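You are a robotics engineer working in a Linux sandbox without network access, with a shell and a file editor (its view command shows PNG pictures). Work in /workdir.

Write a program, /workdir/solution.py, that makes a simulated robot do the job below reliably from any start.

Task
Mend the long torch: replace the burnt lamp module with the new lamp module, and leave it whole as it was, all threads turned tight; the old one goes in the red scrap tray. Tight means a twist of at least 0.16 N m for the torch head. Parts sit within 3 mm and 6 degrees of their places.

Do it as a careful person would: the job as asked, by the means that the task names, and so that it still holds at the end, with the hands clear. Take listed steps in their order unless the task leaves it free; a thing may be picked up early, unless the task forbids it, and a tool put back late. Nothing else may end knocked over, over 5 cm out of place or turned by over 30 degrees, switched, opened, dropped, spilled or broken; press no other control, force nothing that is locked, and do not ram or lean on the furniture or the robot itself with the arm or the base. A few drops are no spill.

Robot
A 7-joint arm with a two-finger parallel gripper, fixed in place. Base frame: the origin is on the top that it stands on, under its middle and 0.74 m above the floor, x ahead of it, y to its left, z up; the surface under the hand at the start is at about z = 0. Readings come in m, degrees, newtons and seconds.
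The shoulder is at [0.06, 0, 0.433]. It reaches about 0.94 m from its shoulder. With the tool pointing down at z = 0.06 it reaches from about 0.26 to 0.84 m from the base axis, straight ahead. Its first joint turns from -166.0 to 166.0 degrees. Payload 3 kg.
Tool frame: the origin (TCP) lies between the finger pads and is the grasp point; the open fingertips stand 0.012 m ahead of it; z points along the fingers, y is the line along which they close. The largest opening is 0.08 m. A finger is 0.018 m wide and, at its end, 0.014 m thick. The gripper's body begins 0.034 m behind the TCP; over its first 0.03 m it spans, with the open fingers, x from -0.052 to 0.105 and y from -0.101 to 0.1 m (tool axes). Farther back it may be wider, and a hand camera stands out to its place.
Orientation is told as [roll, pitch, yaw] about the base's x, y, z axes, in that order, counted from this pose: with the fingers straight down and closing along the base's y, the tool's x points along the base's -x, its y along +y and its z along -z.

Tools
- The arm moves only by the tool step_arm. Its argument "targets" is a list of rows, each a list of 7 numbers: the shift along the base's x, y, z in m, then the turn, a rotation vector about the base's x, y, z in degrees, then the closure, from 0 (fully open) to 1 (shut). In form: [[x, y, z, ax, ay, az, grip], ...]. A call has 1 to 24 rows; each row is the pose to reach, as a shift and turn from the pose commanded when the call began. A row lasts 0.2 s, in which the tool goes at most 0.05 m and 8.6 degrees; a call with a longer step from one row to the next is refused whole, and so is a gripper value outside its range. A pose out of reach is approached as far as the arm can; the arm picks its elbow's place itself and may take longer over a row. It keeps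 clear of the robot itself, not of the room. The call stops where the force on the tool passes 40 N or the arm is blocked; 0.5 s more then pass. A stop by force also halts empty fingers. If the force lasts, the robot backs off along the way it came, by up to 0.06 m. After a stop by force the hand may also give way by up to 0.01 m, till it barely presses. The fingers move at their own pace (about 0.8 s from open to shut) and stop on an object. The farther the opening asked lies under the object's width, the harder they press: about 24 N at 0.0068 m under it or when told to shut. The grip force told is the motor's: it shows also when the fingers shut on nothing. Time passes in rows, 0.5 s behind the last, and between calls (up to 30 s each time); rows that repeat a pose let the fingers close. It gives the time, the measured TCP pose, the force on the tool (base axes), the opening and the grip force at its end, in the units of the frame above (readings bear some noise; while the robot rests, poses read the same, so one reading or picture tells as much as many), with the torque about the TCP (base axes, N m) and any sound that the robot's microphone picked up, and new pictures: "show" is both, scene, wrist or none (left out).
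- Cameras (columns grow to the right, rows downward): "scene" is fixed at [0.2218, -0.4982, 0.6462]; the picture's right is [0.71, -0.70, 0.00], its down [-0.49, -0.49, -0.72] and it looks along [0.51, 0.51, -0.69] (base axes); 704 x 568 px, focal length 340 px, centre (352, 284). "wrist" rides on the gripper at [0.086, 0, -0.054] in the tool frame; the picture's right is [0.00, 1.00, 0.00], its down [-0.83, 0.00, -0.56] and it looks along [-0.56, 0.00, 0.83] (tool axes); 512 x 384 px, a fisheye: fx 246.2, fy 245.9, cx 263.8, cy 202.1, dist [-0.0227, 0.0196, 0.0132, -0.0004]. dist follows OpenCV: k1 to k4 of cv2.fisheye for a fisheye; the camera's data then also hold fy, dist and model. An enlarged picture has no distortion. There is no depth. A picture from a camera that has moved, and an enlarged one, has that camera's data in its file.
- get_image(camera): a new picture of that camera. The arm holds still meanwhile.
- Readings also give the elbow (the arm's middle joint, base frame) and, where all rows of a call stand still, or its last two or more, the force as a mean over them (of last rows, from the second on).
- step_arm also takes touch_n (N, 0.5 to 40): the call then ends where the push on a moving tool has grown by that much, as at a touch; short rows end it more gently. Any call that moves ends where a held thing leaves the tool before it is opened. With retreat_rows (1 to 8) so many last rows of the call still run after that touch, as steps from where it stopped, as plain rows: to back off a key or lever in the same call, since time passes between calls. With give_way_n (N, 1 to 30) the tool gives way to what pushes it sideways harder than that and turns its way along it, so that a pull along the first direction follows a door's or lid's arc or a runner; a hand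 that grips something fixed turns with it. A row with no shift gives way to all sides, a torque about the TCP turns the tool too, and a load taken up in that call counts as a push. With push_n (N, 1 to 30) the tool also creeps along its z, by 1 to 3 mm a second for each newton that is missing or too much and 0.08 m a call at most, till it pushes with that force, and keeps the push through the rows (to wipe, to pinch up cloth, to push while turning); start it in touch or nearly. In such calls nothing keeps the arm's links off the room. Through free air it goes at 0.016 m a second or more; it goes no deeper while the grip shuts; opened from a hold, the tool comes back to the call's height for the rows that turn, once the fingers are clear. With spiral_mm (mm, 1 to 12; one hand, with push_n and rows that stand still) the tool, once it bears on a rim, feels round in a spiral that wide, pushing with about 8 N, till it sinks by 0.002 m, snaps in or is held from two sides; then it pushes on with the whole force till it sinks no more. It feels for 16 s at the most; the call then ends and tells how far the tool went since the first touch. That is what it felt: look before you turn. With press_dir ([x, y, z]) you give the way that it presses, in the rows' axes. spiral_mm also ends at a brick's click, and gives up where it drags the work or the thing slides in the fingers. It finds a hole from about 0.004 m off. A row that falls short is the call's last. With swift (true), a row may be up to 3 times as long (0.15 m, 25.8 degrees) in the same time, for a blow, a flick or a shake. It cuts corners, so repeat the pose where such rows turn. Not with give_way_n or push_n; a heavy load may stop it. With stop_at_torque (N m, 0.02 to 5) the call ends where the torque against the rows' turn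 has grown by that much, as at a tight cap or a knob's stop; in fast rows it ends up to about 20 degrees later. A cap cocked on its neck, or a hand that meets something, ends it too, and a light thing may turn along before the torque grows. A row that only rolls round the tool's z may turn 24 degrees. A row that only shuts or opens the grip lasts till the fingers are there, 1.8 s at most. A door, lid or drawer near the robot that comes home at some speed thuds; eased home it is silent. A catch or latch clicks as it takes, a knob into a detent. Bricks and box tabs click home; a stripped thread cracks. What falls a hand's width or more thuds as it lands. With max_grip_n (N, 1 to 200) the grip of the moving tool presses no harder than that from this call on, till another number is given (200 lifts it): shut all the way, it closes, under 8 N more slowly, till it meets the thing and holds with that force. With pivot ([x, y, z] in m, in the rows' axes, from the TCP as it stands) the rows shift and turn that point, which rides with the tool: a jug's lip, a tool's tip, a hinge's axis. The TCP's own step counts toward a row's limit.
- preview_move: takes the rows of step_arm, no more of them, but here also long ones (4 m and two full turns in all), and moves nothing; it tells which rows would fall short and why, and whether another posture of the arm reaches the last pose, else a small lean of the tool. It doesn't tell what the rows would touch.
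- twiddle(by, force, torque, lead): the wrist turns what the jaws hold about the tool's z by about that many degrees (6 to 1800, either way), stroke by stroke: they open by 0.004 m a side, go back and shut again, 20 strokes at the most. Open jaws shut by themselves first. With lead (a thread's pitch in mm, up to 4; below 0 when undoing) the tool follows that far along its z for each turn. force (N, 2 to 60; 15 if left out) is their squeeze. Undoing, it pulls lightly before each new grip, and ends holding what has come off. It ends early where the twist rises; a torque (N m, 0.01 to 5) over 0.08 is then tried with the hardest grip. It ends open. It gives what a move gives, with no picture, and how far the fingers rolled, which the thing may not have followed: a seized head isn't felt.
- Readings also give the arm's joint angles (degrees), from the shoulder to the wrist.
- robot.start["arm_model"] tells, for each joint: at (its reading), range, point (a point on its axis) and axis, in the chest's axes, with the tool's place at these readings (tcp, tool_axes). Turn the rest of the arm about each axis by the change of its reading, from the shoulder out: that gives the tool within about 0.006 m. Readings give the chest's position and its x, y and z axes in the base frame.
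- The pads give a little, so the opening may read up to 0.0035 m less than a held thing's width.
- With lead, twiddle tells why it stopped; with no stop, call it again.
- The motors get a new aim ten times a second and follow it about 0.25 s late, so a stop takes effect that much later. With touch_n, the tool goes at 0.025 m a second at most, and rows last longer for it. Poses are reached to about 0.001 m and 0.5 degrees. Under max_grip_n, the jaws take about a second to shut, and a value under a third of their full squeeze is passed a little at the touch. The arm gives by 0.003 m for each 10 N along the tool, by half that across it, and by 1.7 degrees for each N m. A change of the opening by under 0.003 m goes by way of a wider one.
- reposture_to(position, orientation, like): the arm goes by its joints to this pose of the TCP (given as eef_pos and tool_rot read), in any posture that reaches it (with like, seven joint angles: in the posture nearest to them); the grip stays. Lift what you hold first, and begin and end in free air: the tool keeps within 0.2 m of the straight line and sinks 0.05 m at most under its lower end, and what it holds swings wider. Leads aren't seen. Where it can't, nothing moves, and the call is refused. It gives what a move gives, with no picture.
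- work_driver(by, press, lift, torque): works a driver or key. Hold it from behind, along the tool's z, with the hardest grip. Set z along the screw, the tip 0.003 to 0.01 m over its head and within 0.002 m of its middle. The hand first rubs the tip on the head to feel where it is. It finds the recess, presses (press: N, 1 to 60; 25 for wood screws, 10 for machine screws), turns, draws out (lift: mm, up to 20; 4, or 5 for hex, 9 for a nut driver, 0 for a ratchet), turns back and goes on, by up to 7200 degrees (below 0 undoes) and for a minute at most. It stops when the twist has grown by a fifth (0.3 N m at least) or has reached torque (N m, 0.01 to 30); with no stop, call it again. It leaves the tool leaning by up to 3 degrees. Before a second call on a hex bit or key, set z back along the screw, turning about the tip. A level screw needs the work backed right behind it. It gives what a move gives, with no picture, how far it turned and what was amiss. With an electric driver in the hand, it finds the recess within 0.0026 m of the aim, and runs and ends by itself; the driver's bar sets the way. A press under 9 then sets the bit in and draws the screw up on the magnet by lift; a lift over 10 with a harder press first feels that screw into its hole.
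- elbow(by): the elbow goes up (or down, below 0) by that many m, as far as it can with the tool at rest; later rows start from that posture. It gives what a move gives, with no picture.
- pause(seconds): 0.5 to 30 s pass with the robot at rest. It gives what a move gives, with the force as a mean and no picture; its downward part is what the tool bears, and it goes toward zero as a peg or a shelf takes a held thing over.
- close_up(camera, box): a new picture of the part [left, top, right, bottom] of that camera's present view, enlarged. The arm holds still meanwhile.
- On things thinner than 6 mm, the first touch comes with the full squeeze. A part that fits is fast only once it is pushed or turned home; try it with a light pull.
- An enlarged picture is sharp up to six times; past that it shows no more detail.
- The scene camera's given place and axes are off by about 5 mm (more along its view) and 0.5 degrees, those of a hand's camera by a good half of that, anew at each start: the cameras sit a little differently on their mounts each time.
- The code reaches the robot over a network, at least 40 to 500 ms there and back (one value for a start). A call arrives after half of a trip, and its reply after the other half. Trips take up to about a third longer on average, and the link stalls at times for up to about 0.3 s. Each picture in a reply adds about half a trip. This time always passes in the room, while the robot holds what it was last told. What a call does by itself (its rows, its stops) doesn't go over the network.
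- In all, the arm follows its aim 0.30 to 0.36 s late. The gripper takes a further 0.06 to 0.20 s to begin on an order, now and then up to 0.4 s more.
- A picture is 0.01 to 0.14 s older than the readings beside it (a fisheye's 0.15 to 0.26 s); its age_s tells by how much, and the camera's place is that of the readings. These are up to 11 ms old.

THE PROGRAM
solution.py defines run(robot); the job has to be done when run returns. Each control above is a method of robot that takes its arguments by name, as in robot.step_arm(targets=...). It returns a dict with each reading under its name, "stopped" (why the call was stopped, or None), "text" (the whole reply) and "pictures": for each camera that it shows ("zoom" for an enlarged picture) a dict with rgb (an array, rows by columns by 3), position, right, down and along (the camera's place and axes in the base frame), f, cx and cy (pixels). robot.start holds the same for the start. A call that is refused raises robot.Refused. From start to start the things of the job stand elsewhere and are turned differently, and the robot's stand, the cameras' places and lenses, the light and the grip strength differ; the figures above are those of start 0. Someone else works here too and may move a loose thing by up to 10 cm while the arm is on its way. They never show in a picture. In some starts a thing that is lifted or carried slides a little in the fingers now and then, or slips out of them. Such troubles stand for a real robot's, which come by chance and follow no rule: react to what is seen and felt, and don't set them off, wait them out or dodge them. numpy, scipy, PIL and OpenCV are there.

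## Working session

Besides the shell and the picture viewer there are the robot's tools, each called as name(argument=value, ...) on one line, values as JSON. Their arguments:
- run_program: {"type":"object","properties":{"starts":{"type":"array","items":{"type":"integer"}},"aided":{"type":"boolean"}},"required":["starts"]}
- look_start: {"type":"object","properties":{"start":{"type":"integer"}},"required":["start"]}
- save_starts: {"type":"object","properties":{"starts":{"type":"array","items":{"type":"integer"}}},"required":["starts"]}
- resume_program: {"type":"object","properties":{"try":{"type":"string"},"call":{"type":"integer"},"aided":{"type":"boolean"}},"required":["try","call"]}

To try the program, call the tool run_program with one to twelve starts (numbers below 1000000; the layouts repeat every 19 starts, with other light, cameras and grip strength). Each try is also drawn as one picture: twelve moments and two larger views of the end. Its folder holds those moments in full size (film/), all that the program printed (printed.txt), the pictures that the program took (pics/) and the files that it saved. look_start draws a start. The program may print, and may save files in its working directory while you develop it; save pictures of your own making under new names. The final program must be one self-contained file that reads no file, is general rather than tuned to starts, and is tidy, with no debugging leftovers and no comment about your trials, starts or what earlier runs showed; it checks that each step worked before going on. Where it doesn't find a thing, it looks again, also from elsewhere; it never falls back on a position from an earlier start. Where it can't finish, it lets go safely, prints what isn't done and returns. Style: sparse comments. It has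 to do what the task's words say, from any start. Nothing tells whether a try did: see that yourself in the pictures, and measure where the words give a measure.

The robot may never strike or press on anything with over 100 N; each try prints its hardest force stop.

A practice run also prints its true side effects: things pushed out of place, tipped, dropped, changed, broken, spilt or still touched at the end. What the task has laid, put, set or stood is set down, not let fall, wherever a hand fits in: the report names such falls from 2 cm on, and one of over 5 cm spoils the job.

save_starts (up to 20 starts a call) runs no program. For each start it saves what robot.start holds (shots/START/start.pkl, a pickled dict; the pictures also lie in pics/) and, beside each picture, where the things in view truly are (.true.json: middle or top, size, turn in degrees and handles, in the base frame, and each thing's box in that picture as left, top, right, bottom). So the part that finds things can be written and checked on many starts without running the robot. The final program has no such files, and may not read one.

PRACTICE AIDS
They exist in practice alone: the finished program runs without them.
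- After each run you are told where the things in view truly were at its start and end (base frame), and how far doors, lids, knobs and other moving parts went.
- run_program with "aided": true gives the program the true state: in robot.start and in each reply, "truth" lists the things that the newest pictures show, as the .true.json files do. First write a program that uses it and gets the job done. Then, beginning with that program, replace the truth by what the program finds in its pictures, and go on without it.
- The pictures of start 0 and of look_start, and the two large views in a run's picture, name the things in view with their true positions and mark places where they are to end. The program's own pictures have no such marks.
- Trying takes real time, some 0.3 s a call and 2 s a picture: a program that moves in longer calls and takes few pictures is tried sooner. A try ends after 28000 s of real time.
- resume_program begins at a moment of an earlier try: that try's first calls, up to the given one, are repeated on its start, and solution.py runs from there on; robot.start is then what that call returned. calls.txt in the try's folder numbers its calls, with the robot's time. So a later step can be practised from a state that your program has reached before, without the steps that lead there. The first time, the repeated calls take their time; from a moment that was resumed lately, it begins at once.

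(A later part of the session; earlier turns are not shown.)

View /workdir/v/sc0.png

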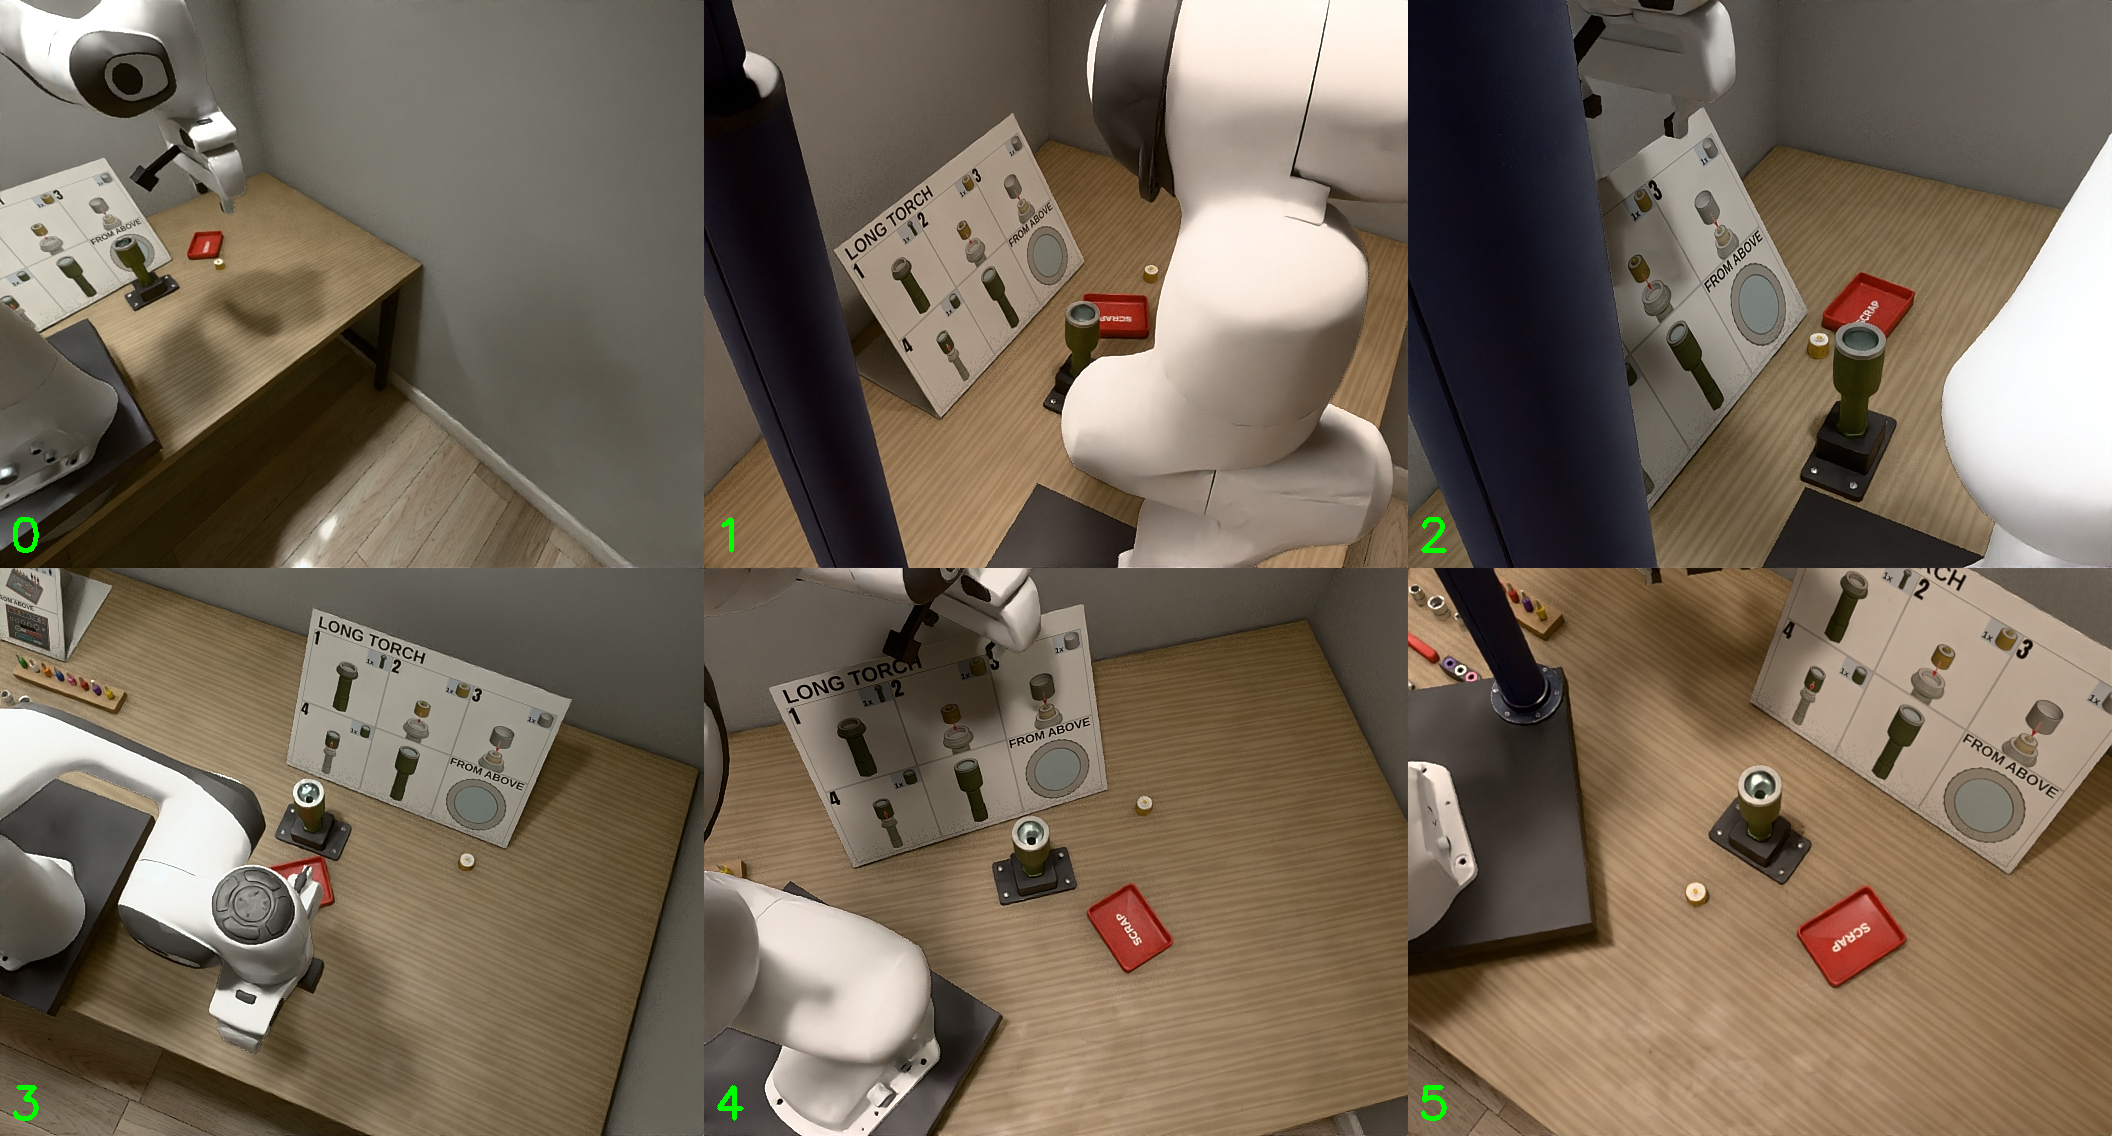

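View /workdir/v/wr.png

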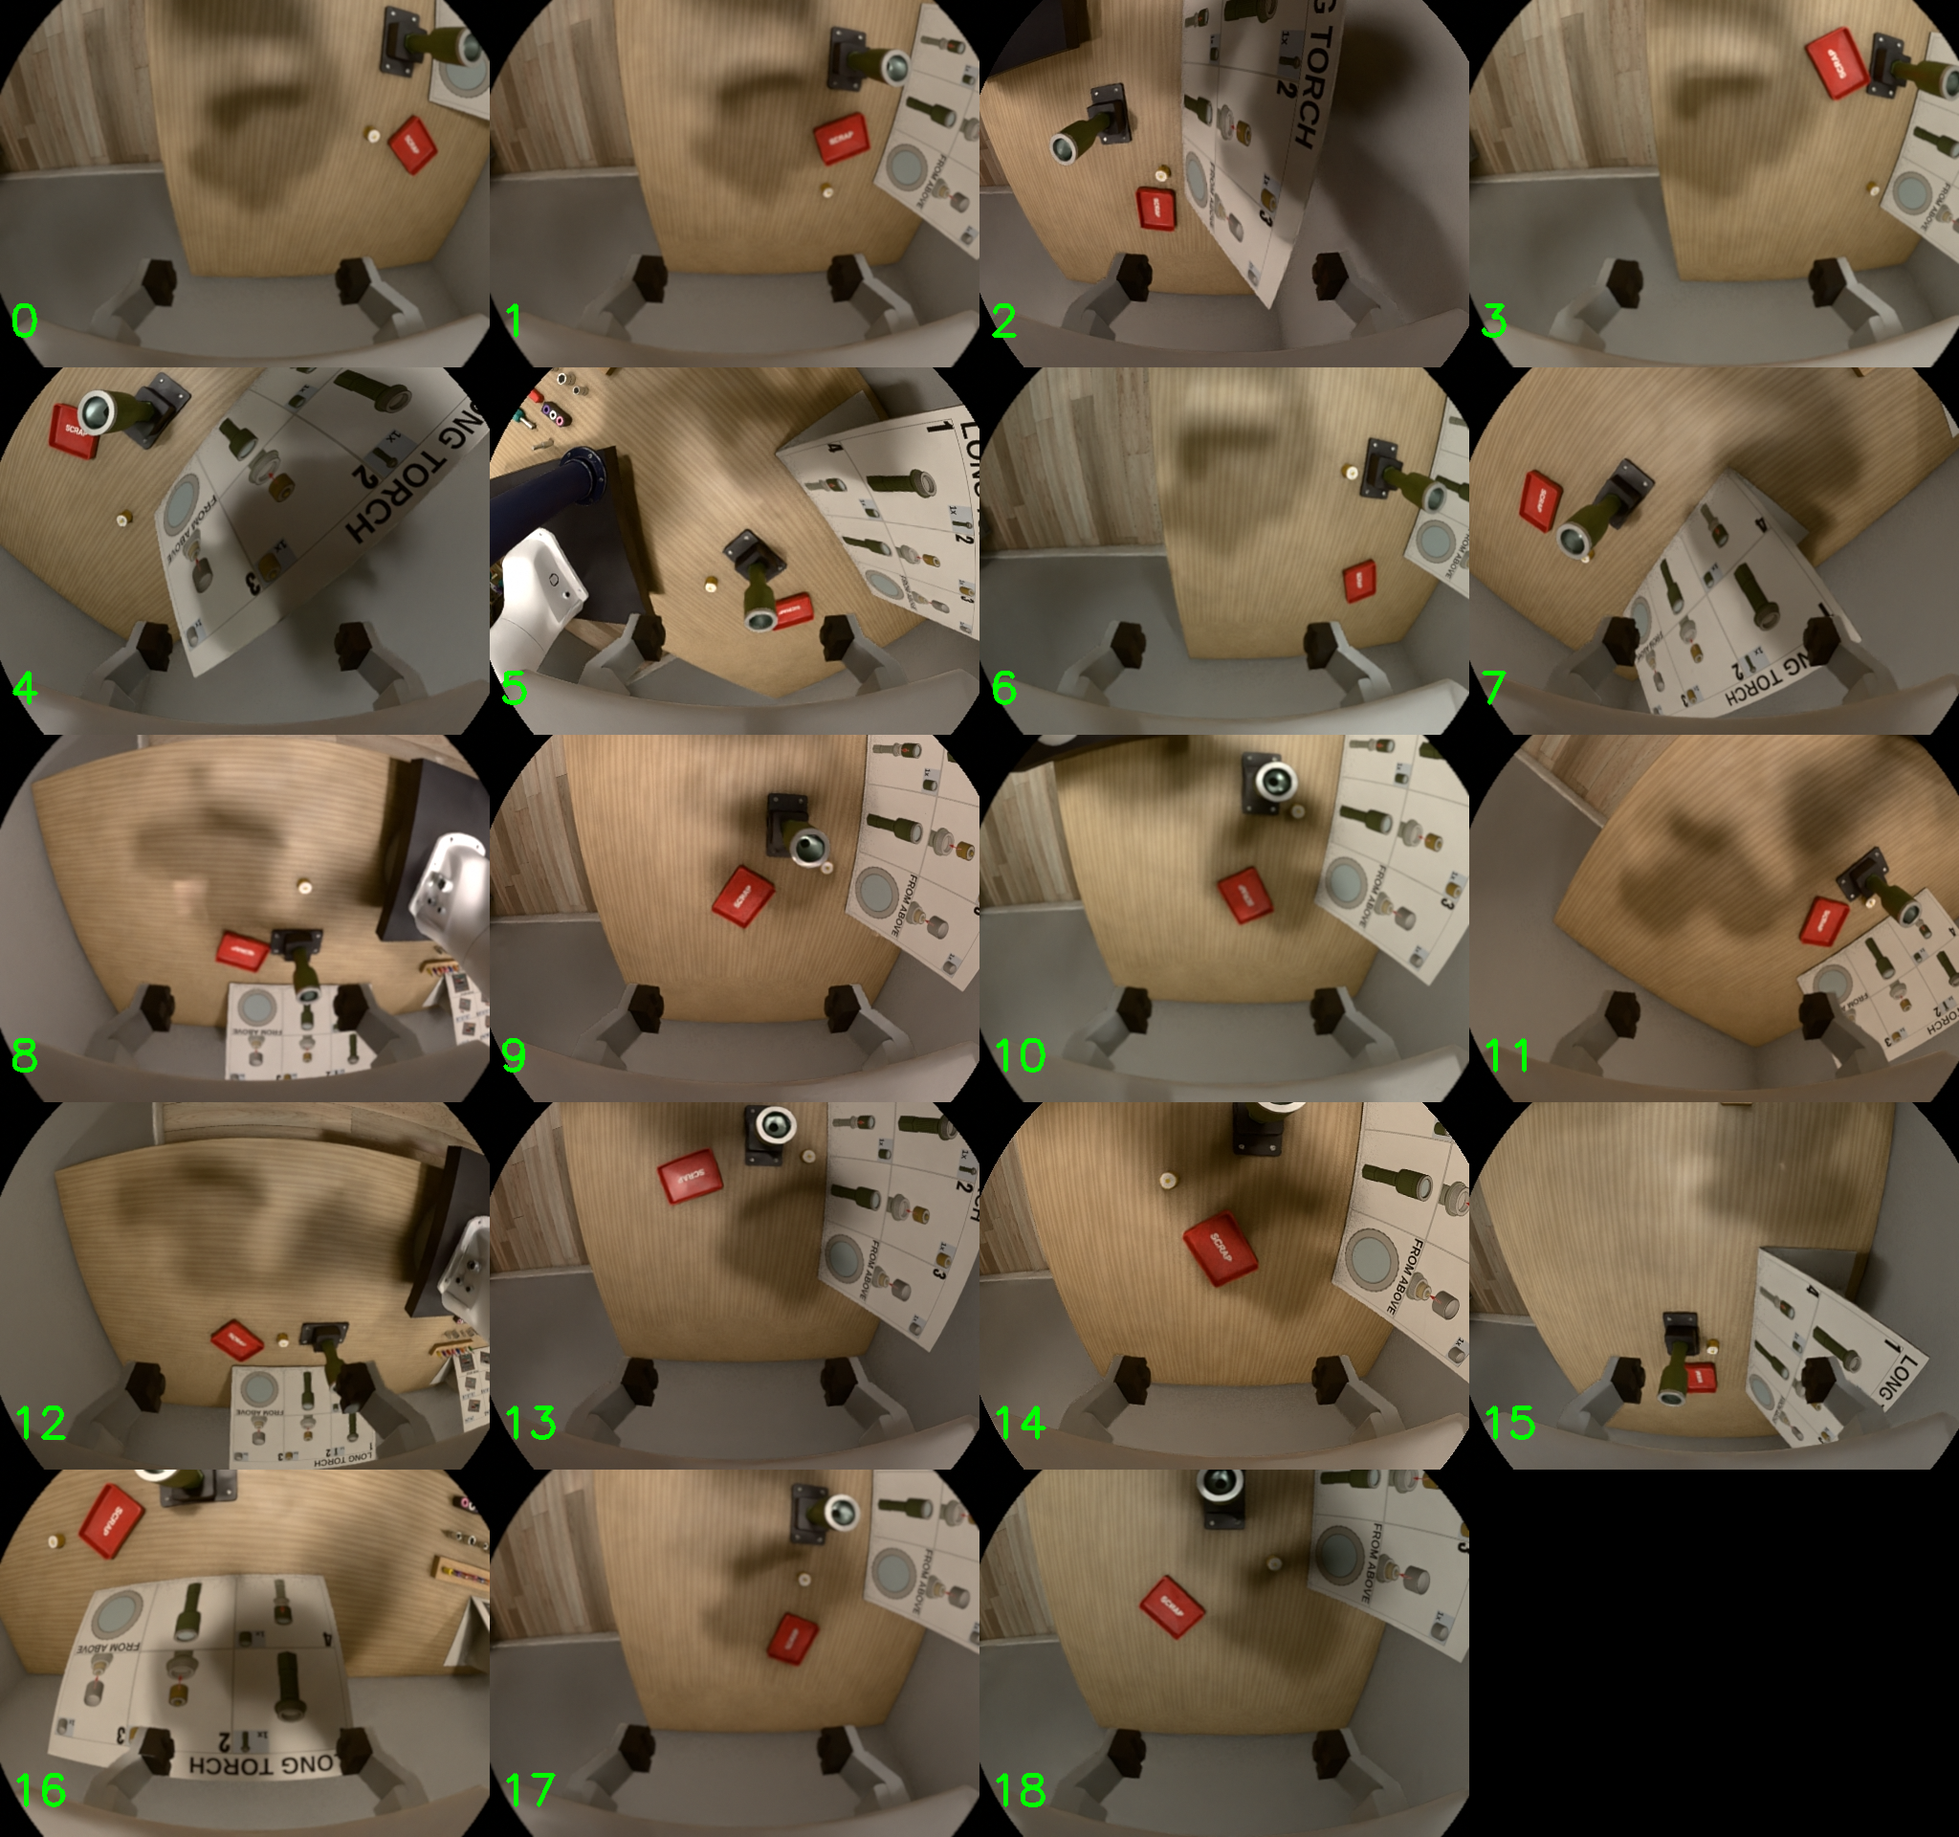

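View /workdir/v/sc1.png

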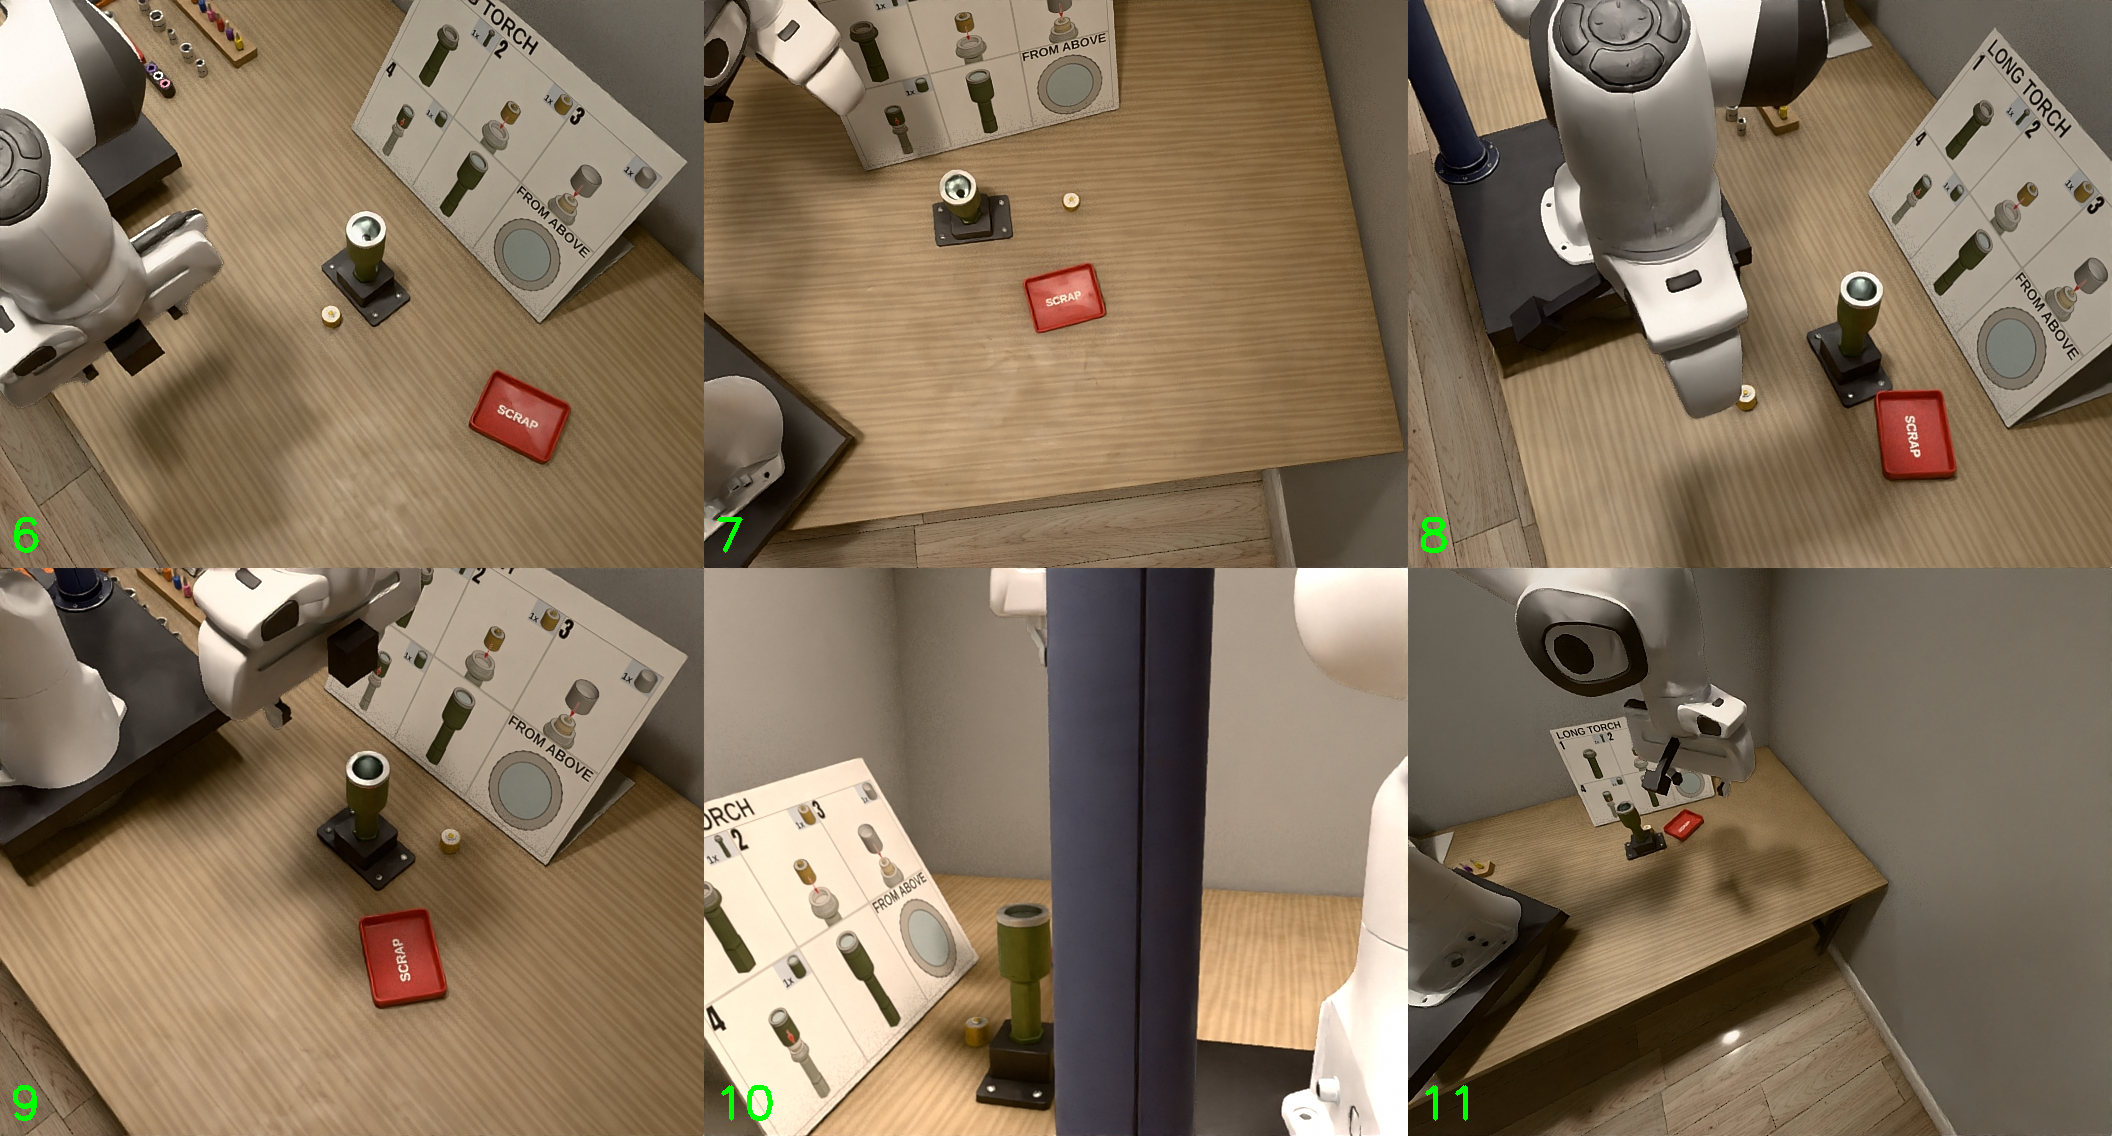

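View /workdir/v/sc2.png

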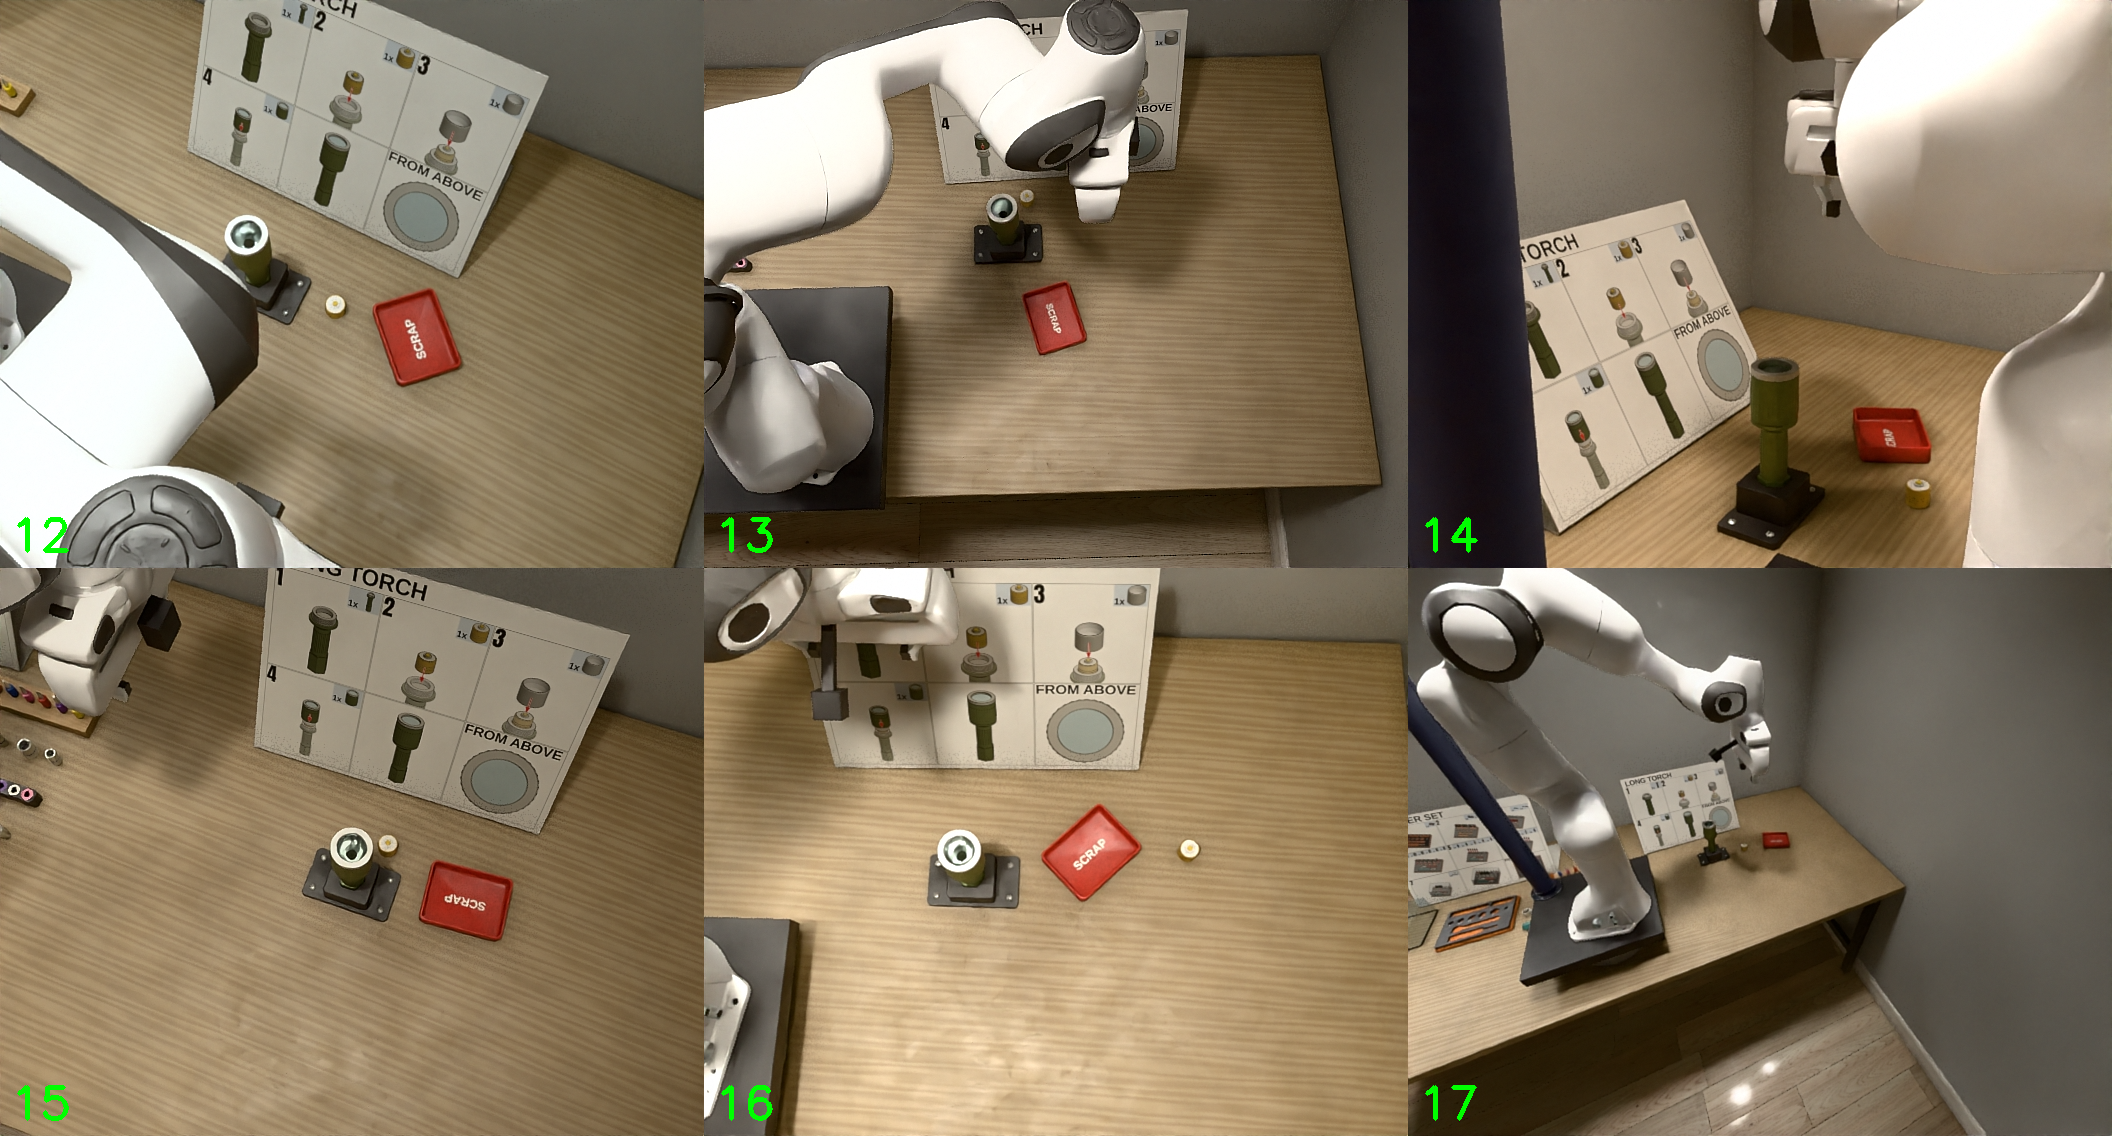

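```bash
mkdir -p /workdir/dev && cd /workdir && cat > dev/base.py <<'EOF'
import math, os, pickle
import numpy as np, cv2
from scipy.spatial.transform import Rotation as Rot

DOWN = np.diag([-1.0, 1.0, -1.0])

def rz(a): return Rot.from_euler('z', a, degrees=True).as_matrix()
def pose_rot(yaw, lean=0.0):
    return rz(yaw) @ Rot.from_euler('y', lean, degrees=True).as_matrix() @ DOWN

class Arm:
    def __init__(s, robot):
        s.robot = robot; s.grip = 0.0; s.take(robot.start)
    def take(s, r):
        s.r = r
        s.p = np.array(r['eef_pos']); s.R = Rot.from_euler('xyz', r['tool_rot'], degrees=True).as_matrix() @ DOWN
        return r
    def log(s, tag):
        r = s.r
        print(tag, 't', r['time'], r['eef_pos'], r['tool_rot'], 'F', r['contact_force'], 'T', r['wrist_torque'], 'gap', r['finger_gap'], r['grasp_force'], 'q', r['joint angles'], 'stop', r['stopped'])
    def rows(s, rows, **kw):
        return s.take(s.robot.step_arm(targets=[[float(x) for x in r] for r in rows], **kw))
    def move(s, p, R=None, step=0.04, turn=8.0, grip=None, **kw):
        if grip is not None: s.grip = grip
        R = s.R if R is None else R
        while True:
            d = np.array(p) - s.p; w = Rot.from_matrix(R @ s.R.T).as_rotvec(degrees=True)
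            n = max(1, math.ceil(max(np.linalg.norm(d) / step, np.linalg.norm(w) / turn)))
            m = min(n, 24)
            r = s.rows([[*(d * i / n), *(w * i / n), s.grip] for i in range(1, m + 1)], **kw)
            if m == n or r['stopped']: return r
    def jaws(s, g, **kw):
        s.grip = g
        return s.rows([[0, 0, 0, 0, 0, 0, g]] * 2, **kw)
    def truth(s, name, r=None):
        for t in (r or s.robot.start)['truth']:
            if t['name'] == name: return t
EOF
cat dev/base.py > solution.py; cat >> solution.py <<'EOF'

def run(robot):
    a = Arm(robot)
    print(os.getcwd(), os.listdir('.'))
    print(robot.start['truth'])
    T = np.array(a.truth('torch head')['centre']); M = np.array(a.truth('lamp module')['centre'])
    yaw = math.degrees(math.atan2(T[1], T[0]))
    a.move([T[0], T[1], 0.30], pose_rot(yaw), show='both'); a.log('above')
    a.move([T[0], T[1], 0.20], pose_rot(yaw), show='wrist'); a.log('near')
    r = robot.close_up(camera='wrist', box=[164, 100, 364, 250]); print(r['text']); print({k: v for k, v in r['pictures']['zoom'].items() if k != 'rgb'}, r['pictures']['zoom']['rgb'].shape, r.keys())
    a.move([T[0], T[1], 0.15], pose_rot(yaw), show='wrist'); a.log('at')
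    print(a.r['text'])
    r = a.take(robot.twiddle(by=-90, force=25, lead=-1.5)); print(r['text']); print({k: v for k, v in r.items() if k not in ('text', 'pictures')})
    r = robot.get_image(camera='wrist'); print(r.get('truth'))
EOF
```

```text
(no output)
```

run_program(starts=[9], aided=true)

```text
start 9: the program ran to its end; ended at 22 s after 6 calls; force stops 0; side effects: none; picture: runs/002_start9/film.png
truly, at the start (base frame, m): lamp module middle [0.456, 0.301, 0.012], turned 18.0 degrees; reflector middle [0.384, 0.22, 0.146], turned 0.0 degrees; torch head middle [0.384, 0.22, 0.14], turned 0.0 degrees; burnt lamp module middle [0.384, 0.22, 0.128], turned 0.0 degrees; scrap tray top [0.53, 0.142, 0.004], turned 147.0 degrees; long torch body middle [0.384, 0.22, 0.066], turned 0.0 degrees; red scrap tray middle [0.53, 0.142, 0.011], turned 147.0 degrees; leaflet middle [0.35, 0.461, 0.133], turned 1.0 degrees
truly, at the end (base frame, m): lamp module middle [0.456, 0.301, 0.012], turned 18.0 degrees; reflector middle [0.384, 0.22, 0.146], turned 4.0 degrees; torch head middle [0.384, 0.22, 0.14], turned 91.0 degrees; burnt lamp module middle [0.384, 0.22, 0.128], turned 4.0 degrees; scrap tray top [0.53, 0.142, 0.004], turned 147.0 degrees; long torch body middle [0.384, 0.22, 0.066], turned 4.0 degrees; red scrap tray middle [0.53, 0.142, 0.011], turned 147.0 degrees; leaflet middle [0.35, 0.461, 0.133], turned 1.0 degrees
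0.18], 'wrist_torque': [-0.01, -0.04, 0.01], 'finger_gap': 0.0735, 'grasp_force': 0.1, 'joint angles': [6.0, 15.6, 21.9, 154.8, -27.2, 12.2, -65.1], 'elbow': [0.2159, 0.0462, 0.716], 'chest position': [0.0001, 0.0, 0.4328], 'chest axes': [[1.0, 0.0, 0.0], [0.0, 1.0, 0.0], [0.0, 0.0, 1.0]], 'fingers rolled': -90.0, 'strokes': 3, 'truth': [{'name': 'lamp module', 'centre': [0.456, 0.301, 0.012], 'size': [0.026, 0.026, 0.024], 'yaw': 18.0, 'tilt': 0, 'foot_top_z': [0.0, 0.025]}, {'name': 'reflector', 'centre': [0.384, 0.22, 0.146], 'size': [0.038, 0.038, 0.028], 'yaw': 4.0, 'tilt': 0, 'foot_top_z': [0.132, 0.16]}, {'name': 'torch head', 'centre': [0.384, 0.22, 0.14], 'size': [0.049, 0.049, 0.055], 'yaw': 91.0, 'tilt': 0, 'foot_top_z': [0.113, 0.168]}, {'name': 'burnt lamp module', 'centre': [0.384, 0.22, 0.128], 'size': [0.026, 0.026, 0.024], 'yaw': 4.0, 'tilt': 0, 'foot_top_z': [0.116, 0.141]}, {'name': 'scrap tray', 'top': [0.53, 0.142, 0.004], 'size': [0.104, 0.079], 'yaw': 147.0}, {'name': 'long torch body', 'centre': [0.384, 0.22, 0.066], 'size': [0.048, 0.048, 0.116], 'yaw': 4.0, 'tilt': 0, 'foot_top_z': [0.008, 0.124]}, {'name': 'red scrap tray', 'centre': [0.53, 0.142, 0.011], 'size': [0.11, 0.085, 0.022], 'yaw': 147.0, 'tilt': 0, 'foot_top_z': [0.0, 0.022]}, {'name': 'leaflet', 'centre': [0.35, 0.461, 0.133], 'size': [0.42, 0.193, 0.265], 'yaw': 1.0, 'tilt': 0, 'foot_top_z': [0.0, 0.265]}]}
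[{'name': 'lamp module', 'centre': [0.456, 0.301, 0.012], 'size': [0.026, 0.026, 0.024], 'yaw': 18.0, 'tilt': 0, 'foot_top_z': [0.0, 0.025]}, {'name': 'reflector', 'centre': [0.384, 0.22, 0.146], 'size': [0.038, 0.038, 0.028], 'yaw': 4.0, 'tilt': 0, 'foot_top_z': [0.132, 0.16]}, {'name': 'torch head', 'centre': [0.384, 0.22, 0.14], 'size': [0.049, 0.049, 0.055], 'yaw': 91.0, 'tilt': 0, 'foot_top_z': [0.113, 0.168]}, {'name': 'burnt lamp module', 'centre': [0.384, 0.22, 0.128], 'size': [0.026, 0.026, 0.024], 'yaw': 4.0, 'tilt': 0, 'foot_top_z': [0.116, 0.141]}, {'name': 'scrap tray', 'top': [0.53, 0.142, 0.004], 'size': [0.104, 0.079], 'yaw': 147.0}, {'name': 'long torch body', 'centre': [0.384, 0.22, 0.066], 'size': [0.048, 0.048, 0.116], 'yaw': 4.0, 'tilt': 0, 'foot_top_z': [0.008, 0.124]}, {'name': 'red scrap tray', 'centre': [0.53, 0.142, 0.011], 'size': [0.11, 0.085, 0.022], 'yaw': 147.0, 'tilt': 0, 'foot_top_z': [0.0, 0.022]}, {'name': 'leaflet', 'centre': [0.35, 0.461, 0.133], 'size': [0.42, 0.193, 0.265], 'yaw': 1.0, 'tilt': 0, 'foot_top_z': [0.0, 0.265]}]
```

```bash
cd /workdir; ls -R runs | head -50; cut -c1-700 runs/002_start9/printed.txt; cat runs/002_start9/calls.txt | cut -c1-200
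```

```text
runs:
002_start9

runs/002_start9:
calls.txt
film
film.png
pics
printed.txt
solution.py

runs/002_start9/film:
00_0s.png
01_0s.png
02_2s.png
03_2s.png
04_2s.png
05_2s.png
06_22s.png
07_22s.png
08_22s.png
09_22s.png
10_22s.png
11_22s.png

runs/002_start9/pics:
000_scene.json
000_scene.png
000_wrist.json
000_wrist.png
001_scene.json
001_scene.png
001_wrist.json
001_wrist.png
002_wrist.json
002_wrist.png
003_zoom.json
003_zoom.png
004_wrist.json
004_wrist.png
007_wrist.json
007_wrist.png
/workdir/runs/002_start9 ['.link', 'solution.py', 'printed.txt', 'pics']
[{'name': 'lamp module', 'centre': [0.456, 0.301, 0.012], 'size': [0.026, 0.026, 0.024], 'yaw': 18.0, 'tilt': 0, 'foot_top_z': [0.0, 0.025]}, {'name': 'reflector', 'centre': [0.384, 0.22, 0.146], 'size': [0.038, 0.038, 0.028], 'yaw': 0.0, 'tilt': 0, 'foot_top_z': [0.132, 0.16]}, {'name': 'torch head', 'centre': [0.384, 0.22, 0.14], 'size': [0.049, 0.049, 0.055], 'yaw': 0.0, 'tilt': 0, 'foot_top_z': [0.112, 0.167]}, {'name': 'burnt lamp module', 'centre': [0.384, 0.22, 0.128], 'size': [0.026, 0.026, 0.024], 'yaw': 0.0, 'tilt': 0, 'foot_top_z': [0.116, 0.141]}, {'name': 'scrap tray', 'top': [0.53, 0.142, 0.004], 'size': [0.104, 0.079], 'yaw': 147.0}, {'name': 'long torch body', 'centre': [0.38
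above t 1.8 [0.3827, 0.2199, 0.3006] [-0.1, -0.1, 29.7] F [0.3, 0.1, 0.3] T [0.03, -0.01, 0.02] gap 0.0802 0.0 q [31.2, -14.4, 3.3, 156.5, 1.1, 37.9, 3.7] stop None
near t 3.3 [0.3859, 0.2181, 0.1993] [-0.2, 0.0, 29.9] F [-0.2, 0.2, 0.2] T [-0.01, 0.0, 0.02] gap 0.0802 0.1 q [30.0, 3.7, 3.6, 157.5, -1.2, 18.9, 4.8] stop None
2.25 times; it has an f, cx and cy of its own
{'position': array([0.3106, 0.1753, 0.2534]), 'right': array([-0.4978,  0.8673, -0.0029]), 'down': array([0.7168, 0.4133, 0.5616]), 'along': array([ 0.4883,  0.2774, -0.8274]), 'f': 554.5, 'cx': 255.3, 'cy': 328.4, 'age_s': 0.244} (512, 512, 3) dict_keys(['stopped', 'text', '2.25 times; it has an f, cx and cy of its own', 'truth', 'pictures'])
at t 4.8 [0.3842, 0.221, 0.1499] [0.3, 0.2, 29.9] F [1.0, -0.4, -1.0] T [-0.01, 0.02, -0.04] gap 0.0802 0.0 q [30.7, 13.8, 3.0, 156.0, -2.1, 10.4, 5.7] stop None
time: 4.8
eef_pos: [0.3842, 0.221, 0.1499]
tool_rot: [0.3, 0.2, 29.9]
contact_force: [1.0, -0.4, -1.0]
wrist_torque: [-0.01, 0.02, -0.04]
finger_gap: 0.0802
grasp_force: 0.0
joint angles: [30.7, 13.8, 3.0, 156.0, -2.1, 10.4, 5.7]
elbow: [0.1894, 0.0818, 0.7189]
joints allow a turn about the tool's z of: [160.0, -260.0]
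chest position: [0.0001, 0.0, 0.4328]
chest axes: [[1.0, 0.0, 0.0], [0.0, 1.0, 0.0], [0.0, 0.0, 1.0]]
time: 22.2
eef_pos: [0.3846, 0.2205, 0.1496]
tool_rot: [0.2, -0.2, 119.0]
contact_force: [0.4, -0.8, 0.1]
mean force: [-0.17, -0.22, 0.18]
wrist_torque: [-0.01, -0.04, 0.01]
finger_gap: 0.0735
grasp_force: 0.1
joint angles: [6.0, 15.6, 21.9, 154.8, -27.2, 12.2, -65.1]
elbow: [0.2159, 0.0462, 0.716]
chest position: [0.0001, 0.0, 0.4328]
chest axes: [[1.0, 0.0, 0.0], [0.0, 1.0, 0.0], [0.0, 0.0, 1.0]]
fingers rolled: -90.0
strokes: 3
{'stopped': None, 'time': 22.2, 'eef_pos': [0.3846, 0.2205, 0.1496], 'tool_rot': [0.2, -0.2, 119.0], 'contact_force': [0.4, -0.8, 0.1], 'mean force': [-0.17, -0.22, 0.18], 'wrist_torque': [-0.01, -0.04, 0.01], 'finger_gap': 0.0735, 'grasp_force': 0.1, 'joint angles': [6.0, 15.6, 21.9, 154.8, -27.2, 12.2, -65.1], 'elbow': [0.2159, 0.0462, 0.716], 'chest position': [0.0001, 0.0, 0.4328], 'chest axes': [[1.0, 0.0, 0.0], [0.0, 1.0, 0.0], [0.0, 0.0, 1.0]], 'fingers rolled': -90.0, 'strokes': 3, 'truth': [{'name': 'lamp module', 'centre': [0.456, 0.301, 0.012], 'size': [0.026, 0.026, 0.024], 'yaw': 18.0, 'tilt': 0, 'foot_top_z': [0.0, 0.025]}, {'name': 'reflector', 'centre': [0.384, 0.22, 0.146], 
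[{'name': 'lamp module', 'centre': [0.456, 0.301, 0.012], 'size': [0.026, 0.026, 0.024], 'yaw': 18.0, 'tilt': 0, 'foot_top_z': [0.0, 0.025]}, {'name': 'reflector', 'centre': [0.384, 0.22, 0.146], 'size': [0.038, 0.038, 0.028], 'yaw': 4.0, 'tilt': 0, 'foot_top_z': [0.132, 0.16]}, {'name': 'torch head', 'centre': [0.384, 0.22, 0.14], 'size': [0.049, 0.049, 0.055], 'yaw': 91.0, 'tilt': 0, 'foot_top_z': [0.113, 0.168]}, {'name': 'burnt lamp module', 'centre': [0.384, 0.22, 0.128], 'size': [0.026, 0.026, 0.024], 'yaw': 4.0, 'tilt': 0, 'foot_top_z': [0.116, 0.141]}, {'name': 'scrap tray', 'top': [0.53, 0.142, 0.004], 'size': [0.104, 0.079], 'yaw': 147.0}, {'name': 'long torch body', 'centre': [0.3
1 1.8 s step_arm
2 3.3 s step_arm
3 3.5 s close_up
4 4.8 s step_arm
5 22.2 s twiddle
6 22.3 s get_image
```

View /workdir/runs/002_start9/film.png

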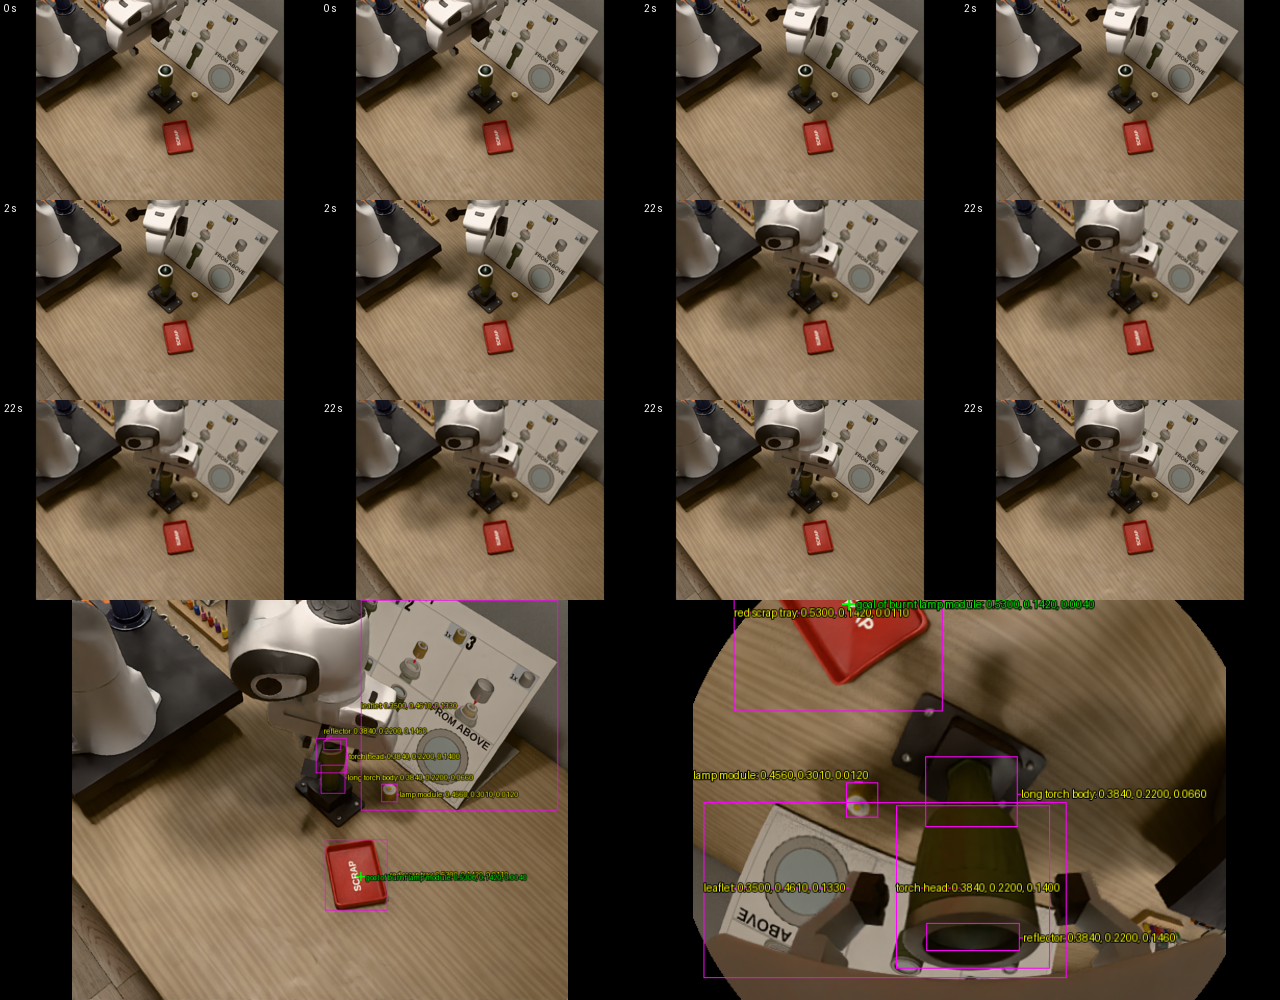

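```bash
cd /workdir; cat > dev/mont.py <<'EOF'
import sys,cv2,numpy as np,os
out=sys.argv[1];cols=int(sys.argv[2]);h=int(sys.argv[3]);fs=sys.argv[4:]
ims=[]
for f in fs:
    a=cv2.imread(f)
    if a is None: continue
    a=cv2.resize(a,(int(a.shape[1]*h/a.shape[0]),h),interpolation=cv2.INTER_AREA if a.shape[0]>h else cv2.INTER_CUBIC)
    p=f.split('/');lab=(p[1][:3]+p[1][9:]+' ' if len(p)>2 else '')+p[-1][:-4]
    cv2.putText(a,lab,(4,14),0,0.45,(0,255,0),1);ims.append(a)
w=max(i.shape[1] for i in ims)
ims=[np.pad(i,((0,0),(0,w-i.shape[1]),(0,0))) for i in ims]
while len(ims)%cols: ims.append(ims[0]*0)
cv2.imwrite(out,np.vstack([np.hstack(ims[i:i+cols]) for i in range(0,len(ims),cols)]))
EOF
python3 dev/mont.py v/m.png 2 480 runs/002_start9/pics/00{1_wrist,2_wrist,3_zoom,4_wrist}.png; cat runs/002_start9/pics/00{1_wrist,2_wrist,3_zoom}.json
```

```text
{"position": [0.307, 0.1775, 0.3546], "right": [-0.4946, 0.8691, -0.0021], "down": [0.7178, 0.4099, 0.5629], "along": [0.49, 0.2769, -0.8265], "f": 246.2, "cx": 263.8, "cy": 202.1, "fy": 245.9, "dist": [-0.0227, 0.0196, 0.0132, -0.0004], "model": "fisheye", "age_s": 0.221}{"position": [0.3106, 0.1753, 0.2535], "right": [-0.4978, 0.8673, -0.003], "down": [0.7171, 0.4135, 0.561], "along": [0.4878, 0.2771, -0.8278], "f": 246.2, "cx": 263.8, "cy": 202.1, "fy": 245.9, "dist": [-0.0227, 0.0196, 0.0132, -0.0004], "model": "fisheye", "age_s": 0.244}{"position": [0.3106, 0.1753, 0.2534], "right": [-0.4978, 0.8673, -0.0029], "down": [0.7168, 0.4133, 0.5616], "along": [0.4883, 0.2774, -0.8274], "f": 554.5, "cx": 255.3, "cy": 328.4, "age_s": 0.244}
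```

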